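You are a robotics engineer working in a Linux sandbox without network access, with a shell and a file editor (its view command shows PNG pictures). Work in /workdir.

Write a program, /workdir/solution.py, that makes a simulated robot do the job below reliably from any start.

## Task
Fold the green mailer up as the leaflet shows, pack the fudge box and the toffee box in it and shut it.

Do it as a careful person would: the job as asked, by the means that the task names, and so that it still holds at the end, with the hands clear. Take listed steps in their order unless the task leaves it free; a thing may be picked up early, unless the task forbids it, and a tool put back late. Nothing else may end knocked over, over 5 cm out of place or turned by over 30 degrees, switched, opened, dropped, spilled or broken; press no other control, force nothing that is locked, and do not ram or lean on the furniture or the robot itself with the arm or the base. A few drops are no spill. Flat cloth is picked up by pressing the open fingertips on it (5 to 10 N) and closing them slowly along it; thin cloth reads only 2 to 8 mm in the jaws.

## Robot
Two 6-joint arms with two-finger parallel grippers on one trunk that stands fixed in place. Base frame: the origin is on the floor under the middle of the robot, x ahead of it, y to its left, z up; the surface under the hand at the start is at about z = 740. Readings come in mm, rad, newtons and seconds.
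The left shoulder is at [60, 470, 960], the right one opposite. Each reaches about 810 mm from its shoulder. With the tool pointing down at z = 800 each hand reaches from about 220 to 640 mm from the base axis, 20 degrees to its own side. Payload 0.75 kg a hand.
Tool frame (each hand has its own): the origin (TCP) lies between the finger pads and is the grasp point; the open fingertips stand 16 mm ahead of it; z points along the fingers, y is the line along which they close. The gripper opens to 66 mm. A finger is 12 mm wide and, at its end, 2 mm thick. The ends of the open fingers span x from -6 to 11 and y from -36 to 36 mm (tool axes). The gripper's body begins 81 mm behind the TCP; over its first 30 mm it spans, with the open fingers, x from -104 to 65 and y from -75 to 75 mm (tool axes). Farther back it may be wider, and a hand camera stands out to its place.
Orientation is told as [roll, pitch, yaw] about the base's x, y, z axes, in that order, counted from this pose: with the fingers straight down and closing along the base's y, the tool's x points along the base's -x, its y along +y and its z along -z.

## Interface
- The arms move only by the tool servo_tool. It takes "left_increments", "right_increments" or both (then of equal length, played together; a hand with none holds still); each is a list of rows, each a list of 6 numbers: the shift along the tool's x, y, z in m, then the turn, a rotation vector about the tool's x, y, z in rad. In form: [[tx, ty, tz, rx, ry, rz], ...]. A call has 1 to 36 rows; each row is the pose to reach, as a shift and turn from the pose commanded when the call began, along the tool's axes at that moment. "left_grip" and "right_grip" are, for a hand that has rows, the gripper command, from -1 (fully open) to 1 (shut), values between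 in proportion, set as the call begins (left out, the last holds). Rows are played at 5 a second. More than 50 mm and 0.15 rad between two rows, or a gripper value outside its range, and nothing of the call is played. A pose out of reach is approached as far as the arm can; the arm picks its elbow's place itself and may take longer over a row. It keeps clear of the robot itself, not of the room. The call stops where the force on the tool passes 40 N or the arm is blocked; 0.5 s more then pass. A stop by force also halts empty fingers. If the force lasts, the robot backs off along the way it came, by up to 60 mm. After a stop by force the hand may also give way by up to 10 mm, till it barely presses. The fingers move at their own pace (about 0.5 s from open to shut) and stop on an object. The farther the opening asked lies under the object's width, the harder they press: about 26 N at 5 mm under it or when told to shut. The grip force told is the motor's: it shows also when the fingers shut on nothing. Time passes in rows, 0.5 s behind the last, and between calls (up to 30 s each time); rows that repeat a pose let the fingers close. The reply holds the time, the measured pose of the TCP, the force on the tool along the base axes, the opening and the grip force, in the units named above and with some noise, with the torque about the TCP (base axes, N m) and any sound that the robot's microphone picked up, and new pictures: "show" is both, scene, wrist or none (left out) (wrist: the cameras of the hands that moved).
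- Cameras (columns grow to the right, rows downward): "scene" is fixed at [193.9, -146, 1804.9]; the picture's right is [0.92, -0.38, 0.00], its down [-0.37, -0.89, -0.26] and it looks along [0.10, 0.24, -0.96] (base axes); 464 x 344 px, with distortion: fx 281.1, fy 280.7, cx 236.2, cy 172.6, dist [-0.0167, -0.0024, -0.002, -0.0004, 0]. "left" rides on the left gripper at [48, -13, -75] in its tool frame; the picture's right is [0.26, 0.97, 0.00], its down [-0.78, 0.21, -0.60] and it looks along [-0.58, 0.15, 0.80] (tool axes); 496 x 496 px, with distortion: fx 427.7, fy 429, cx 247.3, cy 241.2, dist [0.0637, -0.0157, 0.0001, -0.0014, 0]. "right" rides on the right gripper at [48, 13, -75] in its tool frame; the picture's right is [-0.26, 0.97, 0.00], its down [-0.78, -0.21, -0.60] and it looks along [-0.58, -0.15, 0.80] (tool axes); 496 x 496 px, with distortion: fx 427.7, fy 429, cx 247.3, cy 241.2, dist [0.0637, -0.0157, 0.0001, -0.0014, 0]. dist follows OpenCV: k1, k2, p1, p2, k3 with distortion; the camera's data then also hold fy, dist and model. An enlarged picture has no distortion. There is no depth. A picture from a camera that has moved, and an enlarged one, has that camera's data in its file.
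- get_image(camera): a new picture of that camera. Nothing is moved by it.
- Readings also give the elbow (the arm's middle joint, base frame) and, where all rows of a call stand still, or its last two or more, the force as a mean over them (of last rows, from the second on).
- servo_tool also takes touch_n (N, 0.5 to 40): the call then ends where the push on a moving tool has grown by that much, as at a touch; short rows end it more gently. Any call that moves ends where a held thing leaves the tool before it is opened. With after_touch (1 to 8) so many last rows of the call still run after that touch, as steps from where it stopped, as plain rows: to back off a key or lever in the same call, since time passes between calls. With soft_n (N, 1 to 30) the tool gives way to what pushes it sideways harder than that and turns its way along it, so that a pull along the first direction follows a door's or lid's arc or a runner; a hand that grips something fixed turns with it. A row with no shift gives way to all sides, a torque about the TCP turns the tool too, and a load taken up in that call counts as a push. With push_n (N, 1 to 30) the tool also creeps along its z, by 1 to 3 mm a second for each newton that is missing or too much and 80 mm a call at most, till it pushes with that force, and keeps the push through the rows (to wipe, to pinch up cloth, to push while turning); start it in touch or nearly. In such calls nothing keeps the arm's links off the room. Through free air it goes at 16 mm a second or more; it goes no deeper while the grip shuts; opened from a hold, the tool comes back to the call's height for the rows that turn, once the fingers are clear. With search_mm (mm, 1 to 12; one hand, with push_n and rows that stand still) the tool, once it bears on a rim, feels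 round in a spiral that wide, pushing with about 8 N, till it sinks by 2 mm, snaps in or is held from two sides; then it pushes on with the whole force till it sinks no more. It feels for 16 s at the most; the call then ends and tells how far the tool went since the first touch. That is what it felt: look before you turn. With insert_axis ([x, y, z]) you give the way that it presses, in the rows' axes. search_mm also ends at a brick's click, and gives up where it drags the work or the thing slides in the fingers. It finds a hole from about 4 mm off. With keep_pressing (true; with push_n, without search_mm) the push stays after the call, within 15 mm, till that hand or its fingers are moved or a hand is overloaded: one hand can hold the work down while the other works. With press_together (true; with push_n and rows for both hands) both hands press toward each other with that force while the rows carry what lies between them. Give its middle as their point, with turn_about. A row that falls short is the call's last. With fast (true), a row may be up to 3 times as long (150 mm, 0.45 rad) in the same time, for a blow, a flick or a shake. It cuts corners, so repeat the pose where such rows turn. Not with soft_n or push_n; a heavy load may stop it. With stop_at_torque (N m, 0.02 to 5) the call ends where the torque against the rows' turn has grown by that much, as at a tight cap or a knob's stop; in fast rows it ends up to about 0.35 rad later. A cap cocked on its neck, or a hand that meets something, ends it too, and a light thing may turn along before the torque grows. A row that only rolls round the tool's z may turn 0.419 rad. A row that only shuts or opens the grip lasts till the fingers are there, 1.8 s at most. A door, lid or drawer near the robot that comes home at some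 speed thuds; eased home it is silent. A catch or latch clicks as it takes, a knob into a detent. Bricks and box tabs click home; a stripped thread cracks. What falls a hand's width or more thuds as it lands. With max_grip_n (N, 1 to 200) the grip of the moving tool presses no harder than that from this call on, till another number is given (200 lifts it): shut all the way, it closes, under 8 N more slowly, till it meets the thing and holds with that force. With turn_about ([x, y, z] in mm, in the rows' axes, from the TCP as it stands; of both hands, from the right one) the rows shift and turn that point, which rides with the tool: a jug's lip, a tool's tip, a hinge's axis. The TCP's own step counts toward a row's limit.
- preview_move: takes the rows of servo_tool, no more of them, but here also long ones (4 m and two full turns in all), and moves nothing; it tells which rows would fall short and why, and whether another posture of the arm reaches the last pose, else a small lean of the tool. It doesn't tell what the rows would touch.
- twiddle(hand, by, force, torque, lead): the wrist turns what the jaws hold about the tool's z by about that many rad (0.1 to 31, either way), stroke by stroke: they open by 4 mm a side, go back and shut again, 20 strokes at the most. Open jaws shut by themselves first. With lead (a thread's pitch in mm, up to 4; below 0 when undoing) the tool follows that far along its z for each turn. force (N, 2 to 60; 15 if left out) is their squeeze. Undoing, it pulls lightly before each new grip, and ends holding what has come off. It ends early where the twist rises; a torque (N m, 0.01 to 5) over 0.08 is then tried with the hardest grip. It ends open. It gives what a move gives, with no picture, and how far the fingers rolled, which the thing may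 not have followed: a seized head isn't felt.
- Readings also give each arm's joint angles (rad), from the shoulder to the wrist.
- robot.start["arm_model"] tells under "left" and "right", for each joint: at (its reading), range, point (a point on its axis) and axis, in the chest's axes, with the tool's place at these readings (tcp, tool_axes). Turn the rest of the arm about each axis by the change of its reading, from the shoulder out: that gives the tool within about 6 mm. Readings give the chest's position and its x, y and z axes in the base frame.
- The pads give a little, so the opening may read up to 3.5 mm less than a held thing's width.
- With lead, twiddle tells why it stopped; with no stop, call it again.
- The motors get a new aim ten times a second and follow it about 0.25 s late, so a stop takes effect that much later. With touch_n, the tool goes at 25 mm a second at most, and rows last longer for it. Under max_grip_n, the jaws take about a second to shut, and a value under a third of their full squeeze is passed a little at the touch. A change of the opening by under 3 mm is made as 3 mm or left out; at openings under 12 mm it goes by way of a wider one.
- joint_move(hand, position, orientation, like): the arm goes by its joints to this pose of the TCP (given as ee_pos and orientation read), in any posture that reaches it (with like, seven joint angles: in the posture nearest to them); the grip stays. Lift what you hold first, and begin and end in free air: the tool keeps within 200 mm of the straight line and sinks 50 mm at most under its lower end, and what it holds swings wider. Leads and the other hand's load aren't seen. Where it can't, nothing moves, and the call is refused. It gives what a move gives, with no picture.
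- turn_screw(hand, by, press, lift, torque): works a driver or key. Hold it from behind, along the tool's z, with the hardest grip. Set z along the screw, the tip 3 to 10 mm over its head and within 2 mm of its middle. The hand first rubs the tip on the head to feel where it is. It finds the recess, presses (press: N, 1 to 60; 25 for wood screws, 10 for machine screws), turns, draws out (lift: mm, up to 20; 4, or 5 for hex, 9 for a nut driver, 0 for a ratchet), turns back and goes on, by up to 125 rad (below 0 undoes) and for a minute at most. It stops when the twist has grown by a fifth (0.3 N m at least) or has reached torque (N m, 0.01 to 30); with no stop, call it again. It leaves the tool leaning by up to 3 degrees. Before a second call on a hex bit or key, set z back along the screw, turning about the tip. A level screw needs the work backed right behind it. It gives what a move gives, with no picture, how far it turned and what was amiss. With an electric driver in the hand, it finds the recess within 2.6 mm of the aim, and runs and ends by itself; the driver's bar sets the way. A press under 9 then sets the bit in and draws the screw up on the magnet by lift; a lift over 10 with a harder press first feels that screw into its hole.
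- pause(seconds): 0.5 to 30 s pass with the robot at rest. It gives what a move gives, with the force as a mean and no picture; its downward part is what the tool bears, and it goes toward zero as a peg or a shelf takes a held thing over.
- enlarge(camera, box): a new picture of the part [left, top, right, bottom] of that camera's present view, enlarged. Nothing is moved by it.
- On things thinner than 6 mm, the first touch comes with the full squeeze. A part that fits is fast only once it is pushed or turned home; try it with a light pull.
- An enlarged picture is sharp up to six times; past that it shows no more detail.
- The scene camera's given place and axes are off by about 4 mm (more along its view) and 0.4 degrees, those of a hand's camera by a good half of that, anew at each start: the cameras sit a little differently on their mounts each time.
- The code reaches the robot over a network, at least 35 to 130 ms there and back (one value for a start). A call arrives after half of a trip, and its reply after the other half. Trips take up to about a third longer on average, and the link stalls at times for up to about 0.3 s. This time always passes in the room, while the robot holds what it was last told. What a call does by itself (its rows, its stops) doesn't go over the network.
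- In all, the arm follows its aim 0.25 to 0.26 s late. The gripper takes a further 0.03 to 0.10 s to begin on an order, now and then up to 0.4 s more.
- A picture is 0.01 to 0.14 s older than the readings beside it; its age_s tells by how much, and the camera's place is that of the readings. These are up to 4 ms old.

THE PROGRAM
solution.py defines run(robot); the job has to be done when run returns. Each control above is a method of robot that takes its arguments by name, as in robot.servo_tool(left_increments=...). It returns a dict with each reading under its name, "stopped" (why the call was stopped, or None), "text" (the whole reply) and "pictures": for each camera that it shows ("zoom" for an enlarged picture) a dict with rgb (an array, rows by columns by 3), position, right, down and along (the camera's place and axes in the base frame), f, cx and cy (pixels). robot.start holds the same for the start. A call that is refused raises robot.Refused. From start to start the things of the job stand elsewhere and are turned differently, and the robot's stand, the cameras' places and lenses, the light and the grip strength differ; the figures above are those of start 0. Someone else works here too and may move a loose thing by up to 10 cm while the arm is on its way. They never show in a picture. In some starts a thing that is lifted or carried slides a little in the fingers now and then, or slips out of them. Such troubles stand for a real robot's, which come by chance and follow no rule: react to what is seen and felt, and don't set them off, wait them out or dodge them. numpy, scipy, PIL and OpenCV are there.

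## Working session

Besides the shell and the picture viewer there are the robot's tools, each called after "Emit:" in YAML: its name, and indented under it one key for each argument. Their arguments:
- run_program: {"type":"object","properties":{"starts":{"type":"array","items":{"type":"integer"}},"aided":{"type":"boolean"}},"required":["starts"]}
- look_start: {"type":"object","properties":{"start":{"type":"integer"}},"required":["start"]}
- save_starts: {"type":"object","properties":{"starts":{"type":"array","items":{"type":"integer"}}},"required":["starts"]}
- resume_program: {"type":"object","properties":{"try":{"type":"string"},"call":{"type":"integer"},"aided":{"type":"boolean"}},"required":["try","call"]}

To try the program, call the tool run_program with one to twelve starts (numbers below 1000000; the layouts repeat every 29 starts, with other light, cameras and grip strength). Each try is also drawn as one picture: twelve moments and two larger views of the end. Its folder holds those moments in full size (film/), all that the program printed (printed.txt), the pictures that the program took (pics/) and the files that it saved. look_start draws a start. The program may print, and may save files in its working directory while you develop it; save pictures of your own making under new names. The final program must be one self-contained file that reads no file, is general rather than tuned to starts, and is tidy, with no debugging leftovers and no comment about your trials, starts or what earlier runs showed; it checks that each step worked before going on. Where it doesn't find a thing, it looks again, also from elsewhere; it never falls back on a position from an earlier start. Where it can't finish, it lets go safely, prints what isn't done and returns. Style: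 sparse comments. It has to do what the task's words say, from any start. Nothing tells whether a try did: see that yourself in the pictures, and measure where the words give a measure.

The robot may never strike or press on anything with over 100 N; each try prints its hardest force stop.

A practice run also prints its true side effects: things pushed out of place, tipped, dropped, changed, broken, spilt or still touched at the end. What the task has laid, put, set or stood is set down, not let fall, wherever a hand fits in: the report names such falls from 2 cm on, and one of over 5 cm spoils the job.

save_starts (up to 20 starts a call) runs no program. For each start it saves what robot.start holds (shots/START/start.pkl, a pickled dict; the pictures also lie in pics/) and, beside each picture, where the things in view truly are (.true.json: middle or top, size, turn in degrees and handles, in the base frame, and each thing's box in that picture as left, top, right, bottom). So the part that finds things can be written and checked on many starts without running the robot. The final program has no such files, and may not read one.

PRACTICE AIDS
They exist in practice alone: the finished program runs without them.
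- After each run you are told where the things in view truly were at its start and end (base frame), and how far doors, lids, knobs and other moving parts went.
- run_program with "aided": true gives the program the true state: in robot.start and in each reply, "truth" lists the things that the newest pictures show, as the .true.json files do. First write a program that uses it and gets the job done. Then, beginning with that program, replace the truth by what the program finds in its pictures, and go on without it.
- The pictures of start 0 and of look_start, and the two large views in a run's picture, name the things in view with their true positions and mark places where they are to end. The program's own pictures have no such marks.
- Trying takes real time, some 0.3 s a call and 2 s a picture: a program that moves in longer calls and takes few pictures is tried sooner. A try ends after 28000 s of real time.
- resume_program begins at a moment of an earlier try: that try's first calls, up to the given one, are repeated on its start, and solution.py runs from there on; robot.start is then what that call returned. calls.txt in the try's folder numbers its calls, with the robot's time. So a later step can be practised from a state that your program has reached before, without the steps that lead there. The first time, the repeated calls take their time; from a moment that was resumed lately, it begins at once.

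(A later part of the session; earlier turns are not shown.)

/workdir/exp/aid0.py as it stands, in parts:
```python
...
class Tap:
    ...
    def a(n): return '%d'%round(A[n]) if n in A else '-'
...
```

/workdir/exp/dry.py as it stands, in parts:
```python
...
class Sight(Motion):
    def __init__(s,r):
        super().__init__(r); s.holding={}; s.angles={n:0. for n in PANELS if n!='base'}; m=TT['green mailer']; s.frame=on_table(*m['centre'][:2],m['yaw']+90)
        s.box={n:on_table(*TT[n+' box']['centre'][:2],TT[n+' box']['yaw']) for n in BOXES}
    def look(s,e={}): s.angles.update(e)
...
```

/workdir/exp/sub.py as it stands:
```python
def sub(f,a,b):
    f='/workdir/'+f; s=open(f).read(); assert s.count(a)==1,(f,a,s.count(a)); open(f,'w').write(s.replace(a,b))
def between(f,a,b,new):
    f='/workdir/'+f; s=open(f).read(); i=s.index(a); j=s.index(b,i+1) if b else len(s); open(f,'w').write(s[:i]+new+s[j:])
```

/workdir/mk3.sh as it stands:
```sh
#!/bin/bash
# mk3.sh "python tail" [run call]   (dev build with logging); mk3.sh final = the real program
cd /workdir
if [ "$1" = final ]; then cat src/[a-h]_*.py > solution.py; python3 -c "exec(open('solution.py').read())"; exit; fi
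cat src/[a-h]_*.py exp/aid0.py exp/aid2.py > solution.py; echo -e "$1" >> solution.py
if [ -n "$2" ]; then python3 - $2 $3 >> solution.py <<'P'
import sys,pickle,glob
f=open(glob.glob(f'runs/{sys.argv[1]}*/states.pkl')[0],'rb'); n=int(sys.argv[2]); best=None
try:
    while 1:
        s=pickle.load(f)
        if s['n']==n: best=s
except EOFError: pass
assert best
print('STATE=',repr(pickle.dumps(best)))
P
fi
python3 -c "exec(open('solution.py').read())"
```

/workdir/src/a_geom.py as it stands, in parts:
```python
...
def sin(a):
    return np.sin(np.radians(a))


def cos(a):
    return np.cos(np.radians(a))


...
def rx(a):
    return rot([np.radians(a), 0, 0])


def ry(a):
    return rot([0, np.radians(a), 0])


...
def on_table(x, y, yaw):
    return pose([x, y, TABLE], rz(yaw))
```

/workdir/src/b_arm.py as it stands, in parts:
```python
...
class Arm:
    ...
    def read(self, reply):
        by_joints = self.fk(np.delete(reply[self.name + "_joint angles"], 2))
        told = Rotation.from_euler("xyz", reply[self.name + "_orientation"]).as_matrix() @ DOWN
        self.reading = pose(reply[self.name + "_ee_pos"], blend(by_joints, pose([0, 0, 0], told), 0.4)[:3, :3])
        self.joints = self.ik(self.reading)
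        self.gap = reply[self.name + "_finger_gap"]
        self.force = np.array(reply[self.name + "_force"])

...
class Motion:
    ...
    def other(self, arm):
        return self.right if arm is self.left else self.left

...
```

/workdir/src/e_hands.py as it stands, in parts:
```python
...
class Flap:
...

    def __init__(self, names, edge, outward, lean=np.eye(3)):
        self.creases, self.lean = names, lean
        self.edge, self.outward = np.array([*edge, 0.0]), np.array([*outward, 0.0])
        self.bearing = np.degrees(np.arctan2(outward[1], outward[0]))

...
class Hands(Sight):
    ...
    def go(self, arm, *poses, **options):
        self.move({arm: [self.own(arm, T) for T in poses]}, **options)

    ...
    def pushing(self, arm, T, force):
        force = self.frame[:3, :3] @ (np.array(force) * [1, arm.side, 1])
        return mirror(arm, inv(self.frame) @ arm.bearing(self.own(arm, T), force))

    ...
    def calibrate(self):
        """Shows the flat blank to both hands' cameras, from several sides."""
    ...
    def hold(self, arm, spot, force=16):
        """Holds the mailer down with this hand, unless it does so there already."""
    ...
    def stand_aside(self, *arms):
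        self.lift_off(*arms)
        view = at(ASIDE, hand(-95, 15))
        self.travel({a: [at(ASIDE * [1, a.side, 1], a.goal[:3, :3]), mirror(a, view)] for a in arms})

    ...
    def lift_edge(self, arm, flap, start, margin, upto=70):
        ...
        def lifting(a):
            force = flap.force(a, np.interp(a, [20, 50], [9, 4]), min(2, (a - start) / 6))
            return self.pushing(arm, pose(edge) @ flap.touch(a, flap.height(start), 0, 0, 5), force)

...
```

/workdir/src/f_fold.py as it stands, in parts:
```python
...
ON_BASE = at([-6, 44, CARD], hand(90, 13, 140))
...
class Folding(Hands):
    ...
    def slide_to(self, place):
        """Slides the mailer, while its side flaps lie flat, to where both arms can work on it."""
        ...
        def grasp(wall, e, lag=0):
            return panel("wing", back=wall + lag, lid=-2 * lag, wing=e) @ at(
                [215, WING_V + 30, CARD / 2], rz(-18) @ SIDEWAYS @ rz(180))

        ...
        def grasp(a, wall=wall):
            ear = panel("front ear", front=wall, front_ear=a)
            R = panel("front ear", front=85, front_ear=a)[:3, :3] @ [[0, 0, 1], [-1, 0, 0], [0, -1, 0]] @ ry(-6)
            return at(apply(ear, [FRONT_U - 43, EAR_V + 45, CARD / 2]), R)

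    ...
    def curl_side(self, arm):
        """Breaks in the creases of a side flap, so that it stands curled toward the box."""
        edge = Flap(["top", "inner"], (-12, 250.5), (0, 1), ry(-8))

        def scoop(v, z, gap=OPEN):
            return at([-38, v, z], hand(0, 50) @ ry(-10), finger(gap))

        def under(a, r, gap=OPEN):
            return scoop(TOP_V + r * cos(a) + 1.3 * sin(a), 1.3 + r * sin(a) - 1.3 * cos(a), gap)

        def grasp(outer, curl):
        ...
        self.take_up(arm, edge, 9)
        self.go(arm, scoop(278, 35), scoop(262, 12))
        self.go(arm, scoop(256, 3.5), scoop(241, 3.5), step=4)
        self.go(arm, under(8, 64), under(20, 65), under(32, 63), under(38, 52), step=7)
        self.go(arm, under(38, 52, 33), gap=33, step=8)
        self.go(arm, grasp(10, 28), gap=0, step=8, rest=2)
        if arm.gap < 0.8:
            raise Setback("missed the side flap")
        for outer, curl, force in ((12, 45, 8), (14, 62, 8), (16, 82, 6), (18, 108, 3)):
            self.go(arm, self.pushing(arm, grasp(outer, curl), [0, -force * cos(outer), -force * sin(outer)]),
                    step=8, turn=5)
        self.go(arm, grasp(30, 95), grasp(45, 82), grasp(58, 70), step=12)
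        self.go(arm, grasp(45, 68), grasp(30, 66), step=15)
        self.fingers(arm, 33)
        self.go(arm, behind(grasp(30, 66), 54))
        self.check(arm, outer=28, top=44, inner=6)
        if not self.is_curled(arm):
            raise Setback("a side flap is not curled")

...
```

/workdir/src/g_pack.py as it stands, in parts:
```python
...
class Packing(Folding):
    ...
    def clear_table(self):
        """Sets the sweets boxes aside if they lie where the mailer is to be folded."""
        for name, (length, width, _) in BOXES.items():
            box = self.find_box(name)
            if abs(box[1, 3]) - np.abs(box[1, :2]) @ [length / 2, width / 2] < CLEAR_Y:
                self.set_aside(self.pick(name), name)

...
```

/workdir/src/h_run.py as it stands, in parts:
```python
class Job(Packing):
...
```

```bash
cd /workdir; for s in 1 2 3 5 10 15 16 18; do echo "== $s"; grep -E "SETBACK|CRASH| E \[" runs/070_start$s/log.txt | grep -v "not locked" | tail -n +3 | cut -c1-170 | head -8; grep MARK runs/070_start$s/log.txt | awk '{printf "%s ", $(NF-3)}'; echo; done
```

```text
== 1
0 17 50 130 263 335 378 413 464 499 516 
== 2
#129    (275,9,1.6) F2 B56 l8 t0 |e-,0 s0,-,- w2 |e0,0 s0,0,0 w- E [0.2, -2.8, 0.1] !back=59
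#317 SETBACK Setback in the right side wall: stopped in row 7 (left hand): the force on the tool passed its limit at 40 N (the readings are from after the stop); the comm
0 17 63 111 237 309 351 386 439 473 489 
== 3
0 17 62 132 276 349 392 427 480 515 532 642 681 771 817 856 916 964 998 1073 
== 5
0 16 66 111 234 305 347 382 435 470 486 595 633 724 770 810 866 915 948 1023 
== 10
0 16 62 129 254 324 366 401 453 488 504 614 653 
== 15
#135 SETBACK Setback in the back wall: missed the wing
0 17 45 115 331 402 445 479 530 565 582 691 729 
== 16
0 17 62 86 227 299 341 376 428 463 480 604 642 731 777 816 873 920 954 1028 
== 18
0 18 46 148 296 370 413 449 502 538 555 667 707 
```

```bash
cd /workdir; ls runs/068_start0 | head -20; f=$(ls runs/068_start0/*.py | head -1); sed -n '/def lift_edge/,/def pry/p' $f; for r in runs/06[78]_start*; do echo -n "$r: "; grep -oE "s[0-9]+,[0-9]+,[0-9]+" $r/log.txt | awk -F'[s,]' '$3+$4>5 && $2<40' | uniq | awk '!s[$0]++' | tr '\n' ' '; echo; done
```

```text
calls.txt
film
film.png
log.txt
looks.pkl
pics
printed.txt
solution.py
states.pkl
trace.txt
runs/067_start0: 
runs/067_start15: 
runs/067_start18: 
runs/067_start2: s0,7,1 s28,44,3 
runs/068_start0: s0,17,5 s28,44,7 s0,17,2 s28,44,4 
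runs/068_start15: s0,15,4 s27,46,6 s0,18,1 s28,44,3 
runs/068_start18: 
runs/068_start2: s0,18,2 s28,44,5 s0,18,3 s26,43,5 
```

```bash
cd /workdir; for s in 1 3; do echo == $s; awk '$2==10' runs/070_start$s/trace.txt | sed -n '7,36p' | cut -c1-150; done
```

```text
== 1
#304 10 press_down:3<hold:12 l [-4,45,3] F[-8,10,13] g0.0 
#305 10 press_down:6<hold:12 l [-3,45,2] F[3,-8,20] g0.0 
#306 10 reach:4<curl_side:14 l [-3,45,2] F[3,-7,22] g0.0 r [-13,-231,88] F[-2,-2,3] g66.0 
#307 10 lift_edge:12<take_up:7 l [-3,45,2] F[2,-7,21] g0.0 r [-15,-226,13] F[-4,-4,3] g66.0 
#308 10 lift_edge:13<take_up:7 l [-3,45,2] F[3,-6,19] g0.0 r [-15,-227,5] F[-1,1,22] g66.0 
#309 10 lift_edge:15<take_up:7 l [-3,46,2] F[2,-5,23] g0.0 r [-15,-222,4] F[-14,-21,18] g66.0 
#310 10 lift_edge:19<take_up:7 l [-4,46,2] F[0,-4,25] g0.0 r [-16,-222,4] F[6,-7,-1] g66.0 
#311 10 lift_edge:23<take_up:7 l [-4,47,2] F[1,-3,24] g0.0 r [-16,-220,14] F[-1,-12,-6] g66.0 
#312 10 lift_edge:24<take_up:7 l [-4,47,2] F[1,-4,21] g0.0 r [-16,-176,72] F[-5,-8,3] g66.0 
#313 10 lift_edge:25<take_up:7 l [-4,47,2] F[2,-4,21] g0.0 r [-16,-227,82] F[6,5,-4] g66.0 
#316 10 curl_side:16<side_wall:5 l [-5,46,2] F[0,-4,20] g0.0 r [-40,-237,40] F[-2,-1,5] g66.0 
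#317 10 curl_side:17<side_wall:5 l [-5,46,2] F[1,-4,21] g0.0 r [-39,-217,31] F[-4,-2,5] g66.0 
#318 10 curl_side:18<side_wall:5 l [-5,46,2] F[2,-4,22] g0.0 r [-40,-196,58] F[-4,-3,3] g66.0 
#319 10 curl_side:19<side_wall:5 l [-5,46,2] F[2,-4,22] g0.0 r [-41,-206,47] F[2,1,3] g33.0 
#320 10 curl_side:20<side_wall:5 l [-5,47,2] F[0,-4,22] g0.0 r [-41,-212,47] F[5,10,1] g2.0 
#321 10 curl_side:24<side_wall:5 l [-6,47,2] F[0,-3,22] g0.0 r [-42,-200,60] F[1,-3,-6] g2.0 
#322 10 curl_side:24<side_wall:5 l [-6,47,2] F[1,-4,22] g0.0 r [-42,-185,70] F[-7,-12,3] g2.0 
#323 10 curl_side:24<side_wall:5 l [-5,47,2] F[0,-3,23] g0.0 r [-41,-168,74] F[-7,-14,4] g2.0 
#324 10 curl_side:24<side_wall:5 l [-5,47,2] F[0,-2,23] g0.0 r [-40,-145,70] F[-10,-19,7] g2.5 
#325 10 curl_side:26<side_wall:5 l [-5,47,2] F[-1,-2,23] g0.0 r [-41,-112,103] F[-7,-14,-2] g2.0 
#326 10 curl_side:27<side_wall:5 l [-5,47,2] F[-1,-1,22] g0.0 r [-41,-162,89] F[6,10,-5] g2.0 
#327 10 fingers:1<curl_side:28 l [-5,47,2] F[0,-2,22] g0.0 r [-39,-163,89] F[4,7,-3] g33.0 
#328 10 curl_side:29<side_wall:5 l [-5,47,2] F[-1,-3,23] g0.0 r [-50,-157,142] F[1,0,-4] g33.0 
#331 10 side_wall:7 l [-5,46,2] F[0,-2,23] g0.0 r [-31,-223,63] F[1,1,3] g66.0 
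#332 10 side_wall:8 l [-5,46,2] F[1,-2,22] g0.0 r [-29,-124,57] F[-5,-6,5] g66.0 
#333 10 wait:1<side_wall:10 l [-5,46,2] F[0,-1,23] g0.0 
#334 10 side_wall:11 l [-5,46,2] F[0,-2,22] g0.0 r [-29,-77,65] F[-5,-10,3] g66.0 
#335 10 side_wall:15 l [-5,46,2] F[0,-2,22] g0.0 r [-28,-76,59] F[-6,-9,2] g66.0 
#336 10 lock_side:9<side_wall:16 l [-5,46,2] F[0,-2,23] g0.0 r [-29,-79,50] F[1,2,5] g66.0 
#337 10 lock_side:9<side_wall:16 l [-5,46,2] F[0,-2,22] g0.0 r [-28,-84,40] F[1,2,5] g57.0 
== 3
#307 10 press_down:3<hold:12 l [-5,43,4] F[2,-3,3] g0.0 
#308 10 press_down:6<hold:12 l [-6,44,2] F[3,-5,14] g0.0 
#309 10 reach:4<curl_side:14 l [-6,44,2] F[3,-6,14] g0.0 r [-12,-232,86] F[-6,-4,2] g65.5 
#310 10 lift_edge:12<take_up:7 l [-6,44,2] F[4,-3,14] g0.0 r [-12,-231,11] F[-6,-5,4] g65.5 
#311 10 lift_edge:13<take_up:7 l [-6,44,2] F[3,-4,14] g0.0 r [-12,-231,3] F[-1,0,16] g65.8 
#312 10 lift_edge:15<take_up:7 l [-7,45,2] F[7,-10,17] g0.0 r [-11,-220,3] F[-6,-11,10] g66.1 
#313 10 lift_edge:19<take_up:7 l [-6,45,2] F[6,-7,18] g0.0 r [-12,-216,3] F[5,-1,-1] g66.1 
#314 10 lift_edge:19<take_up:7 l [-7,46,2] F[3,-3,19] g0.0 r [-10,-215,5] F[-5,-12,-3] g66.1 
#315 10 lift_edge:23<take_up:7 l [-7,47,3] F[3,-3,19] g0.0 r [-8,-213,13] F[-1,-13,-5] g66.1 
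#316 10 lift_edge:24<take_up:7 l [-7,47,3] F[3,-3,18] g0.0 r [-9,-171,70] F[-5,-9,2] g66.1 
#317 10 lift_edge:25<take_up:7 l [-7,47,3] F[3,-3,17] g0.0 r [-14,-230,81] F[7,5,-3] g65.5 
#320 10 curl_side:16<side_wall:5 l [-6,43,3] F[2,-2,18] g0.0 r [-39,-241,36] F[-5,-2,4] g65.5 
#321 10 curl_side:17<side_wall:5 l [-6,43,3] F[3,-2,18] g0.0 r [-36,-219,29] F[-5,-3,6] g65.5 
#322 10 curl_side:18<side_wall:5 l [-6,43,3] F[3,-2,16] g0.0 r [-37,-199,56] F[-6,-4,4] g65.8 
#323 10 curl_side:19<side_wall:5 l [-6,43,3] F[3,-3,18] g0.0 r [-37,-208,43] F[2,1,4] g32.9 
#324 10 curl_side:20<side_wall:5 l [-7,42,3] F[3,-4,16] g0.0 r [-39,-214,44] F[4,10,2] g1.8 
#325 10 curl_side:24<side_wall:5 l [-8,42,2] F[0,-2,19] g0.0 r [-41,-202,58] F[2,-2,-5] g1.8 
#326 10 curl_side:24<side_wall:5 l [-8,42,2] F[2,-2,17] g0.0 r [-40,-186,66] F[-9,-12,2] g1.8 
#327 10 curl_side:24<side_wall:5 l [-7,42,2] F[1,-2,17] g0.0 r [-39,-167,70] F[-8,-13,3] g1.8 
#328 10 curl_side:24<side_wall:5 l [-7,42,2] F[1,-2,17] g0.0 r [-39,-145,64] F[-9,-16,3] g1.8 
#329 10 curl_side:26<side_wall:5 l [-7,42,2] F[1,-2,17] g0.0 r [-38,-115,98] F[-8,-15,-1] g1.8 
#330 10 curl_side:27<side_wall:5 l [-7,42,2] F[2,-2,17] g0.0 r [-38,-163,85] F[4,11,-4] g1.8 
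#331 10 fingers:1<curl_side:28 l [-7,42,2] F[1,-2,18] g0.0 r [-35,-166,85] F[6,8,-3] g32.9 
#332 10 curl_side:29<side_wall:5 l [-7,42,2] F[2,-1,18] g0.0 r [-44,-158,138] F[0,-1,-4] g32.9 
#335 10 side_wall:7 l [-6,43,2] F[2,-1,17] g0.0 r [-28,-225,62] F[1,1,3] g65.8 
#336 10 side_wall:8 l [-6,43,2] F[2,-2,15] g0.0 r [-25,-127,54] F[-8,-6,8] g66.1 
#337 10 wait:1<side_wall:10 l [-6,43,2] F[2,-1,16] g0.0 
#338 10 side_wall:11 l [-6,43,2] F[1,0,17] g0.0 r [-25,-81,61] F[-5,-9,2] g65.8 
#339 10 side_wall:15 l [-6,43,2] F[1,-2,17] g0.0 r [-25,-79,57] F[-4,-8,4] g65.8 
#340 10 lock_side:9<side_wall:16 l [-6,43,2] F[0,-1,17] g0.0 r [-25,-81,46] F[1,3,4] g65.8 
```

```bash
cd /workdir; grep -n "def take_up" -A48 runs/068_start0/solution.py | cut -d- -f2- | cut -c1-150 | head -52; ls runs | grep -E "^0(69|68)"
```

```text
629:    def take_up(self, arm, flap, upto):
        """Slides a fingertip along the table against a flap's edge and lifts it by friction."""
        def touch(a, off=0, up=0):
            return flap.touch(a, 0, off, up, 5)

        def felt():
            return apply(mirror(arm, inv(self.frame) @ arm.pose), finger(OPEN)) - apply(touch(0), finger(OPEN))

        def lifting(a, down=0):
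            force = flap.force(a, np.interp(a, [15, 45], [9, 4]), min(2, a / 6)) - [0, 0, down]
            return self.pushing(arm, pose(edge) @ touch(a), force)

        for margin in (12, 17, 22):
            self.go(arm, touch(0, margin + 4, 20), touch(0, margin, 8), gap=OPEN)
            self.go(arm, touch(0, margin, 0), self.pushing(arm, touch(0, margin, -2), [0, 0, -2]), step=4, rest=1)
            table = felt()[2]
            self.go(arm, *[self.pushing(arm, touch(0, off, table - 1.5), -2.5 * flap.outward - [0, 0, 3])
                           for off in np.linspace(margin - 2, -4, 6)], step=4, rest=1)
            edge = felt()
            if edge[2] < table + 1.6:
                break
            self.go(arm, touch(0, 0, 12), step=8)
        self.go(arm, lifting(0, 3), lifting(0), *map(lifting, (3, 6, 9)), step=4)
        self.go(arm, *map(lifting, np.linspace(14, upto, upto // 7)), step=7)
        self.go(arm, pose(flap.outward * 12) @ flap.touch(upto), flap.touch(sprung_back(upto), 0, 25, 25), step=15)

    def pry(self, arm, flap, start, upto, along, wait=0):
        """Folds a flap that stands off the table further over, with a finger under its edge."""
        def push(a):
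            drive = along * min(1, (a - start) / 12) * (1 + max(0, a - 60) / 90)
            return self.pushing(arm, flap.touch(a, 8), flap.force(a, np.interp(a, [110, 150], [4, 0]), drive))

        self.go(arm, flap.touch(start, 8, 14, 20), flap.touch(start, 8, 9, 7), gap=OPEN)
        self.go(arm, flap.touch(start, 8, 6), flap.touch(start, 8, -0.5), step=3)
        self.go(arm, *map(push, np.linspace(start + 10, upto, int((upto - start) / 8))), step=7)
        if wait:
            self.wait(wait)
        way_back = [flap.touch(a, 8) for a in np.arange(upto - 12, 70, -15)] if upto > 100 else []
        last = 68 if way_back else upto
        self.go(arm, *way_back, pose(flap.outward * 12) @ flap.touch(last, 8),
                pose(flap.outward * 10) @ flap.touch(min(last, sprung_back(upto, wait)), 0, 15, 25), step=15)


ON_LID = at([205, 60, CARD], hand(-30, 20, 110))
ON_BASE = at([-6, 44, CARD], hand(90, 13, 140))
BESIDE_WING = at([-10, 30, CARD], hand(90, 6, 140))
BESIDE_EARS = at([-3, 49, CARD], hand(-185, 15, 123))
ON_FRONT_WALL = at([-77, 43, CARD], hand(-88, 25, 155))
NEAR_FRONT = at([-16, 54, CARD], hand(-178, 22, 95))
068_start0
068_start15
068_start18
068_start2
069_start15
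```

```bash
cd /workdir; python3 - <<'E'
exec(open('/workdir/exp/sub.py').read())
H='src/e_hands.py'
sub(H,'''    def __init__(self, names, edge, outward, lean=np.eye(3)):
        self.creases, self.lean = names, lean''','''    def __init__(self, names, edge, outward, lean=np.eye(3), easing=(20, 50)):
        self.creases, self.lean, self.easing = names, lean, easing''')
sub(H,'np.interp(a, [20, 50], [9, 4])','np.interp(a, flap.easing, [9, 3.5])')
F='src/f_fold.py'
sub(F,'(0, 1), ry(-8))','(0, 1), ry(-8), EASING[arm.name])')
sub(F,'''        for outer, curl, force in ((12, 45, 8), (14, 62, 8), (16, 82, 6), (18, 108, 3)):
            self.go(arm, self.pushing(arm, grasp(outer, curl), [0, -force * cos(outer), -force * sin(outer)]),
                    step=8, turn=5)
''','''        for outer, curl, along, across in ((16, 42, 11, 3), (24, 58, 14, 4), (30, 74, 14, 4), (28, 90, 10, 1),
                                           (21, 108, 3, 0)):
            self.go(arm, self.pushing(arm, grasp(outer, curl), rx(outer) @ [0, -along, across]), step=8, turn=5)
''')
E
cat > exp/x20.py <<'E'
EASING={'right':(6,28),'left':(40,70)}; WATCH=(1,2)
def steps_(self):
    def prep():
        self.calibrate(); self.clear_table(); self.stand_aside(*self.arms); self.look(); self.slide_to(on_table(296,0,0))
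    def side(arm):
        self.stand_aside(arm); self.hold(self.other(arm),ON_BASE); self.curl_side(arm)
    return [('prep',prep,{}),('R',lambda:side(self.right),{}),('L',lambda:side(self.left),{})]
Job.steps=steps_
_trace=trace
def trace(s,k,a,r):
    import sys; global WATCH; f=sys._getframe(2); w=[]
    while f: w.append(f.f_code.co_name); f=f.f_back
    WATCH=(1,2) if 'curl_side' in w and 'take_up' not in w and a.get('left_grip',0)+a.get('right_grip',0)==1 else ()
    (lambda:_trace(s,k,a,r))()
E
./mk3.sh "$(cat exp/x20.py)"; sed -i 's/^for f in sorted(glob.glob(.\/workdir\/src\/\[efgh\]/EASING={"left":(6,28),"right":(6,28)}\n&/' exp/dry.py; python3 exp/dry.py 0 10 12 2>&1 | cut -c1-150
```

```text
== 10 the right side wall 381 0
curl_side:279  1417 r.rail~hand:9
lock_side:320  1489 r.rail~Rinner:9
lock_side:321  1493 r.rail~Rinner:4
lock_side:325  1501 r.rail~Rinner:2 r.cam~front:8
lock_side:325  1509 r.rail~Rinner:2 r.rail~hand:8 r.cam~front:7
lock_side:325  1519 r.rail~front:6 r.rail~Rinner:2 r.rail~hand:2 r.cam~front:7
lock_side:325  1529 r.rail~front:6 r.rail~Rinner:2 r.rail~hand:2 r.cam~front:7
lock_side:326  1533 r.rail~Rinner:2
== 11 leaning the lid back 485 354
lid_back:247  1677 l.rail~lid:0 l.rail~tuck:0 l.rail~Lwing:0 l.body~lid:7 l.body~tuck:0 l.body~Lwing:5 l.cam~lid:0
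lid_back:248  1685 l.rail~lid:0 l.rail~tuck:0 l.rail~Lwing:0 l.body~tuck:0
== 12 the left side wall 519 354
curl_side:279  1834 l.rail~hand:9
lock_side:320  1906 l.rail~Linner:9
lock_side:321  1910 l.rail~Linner:4
lock_side:325  1918 l.rail~Linner:2 l.cam~front:8
lock_side:325  1926 l.rail~Linner:2 l.rail~hand:8 l.cam~front:7
lock_side:325  1936 l.rail~front:6 l.rail~Linner:2 l.rail~hand:2 l.cam~front:7
lock_side:325  1946 l.rail~front:6 l.rail~Linner:2 l.rail~hand:2 l.cam~front:7
lock_side:326  1950 l.rail~Linner:2
604.9999999999999 250
```

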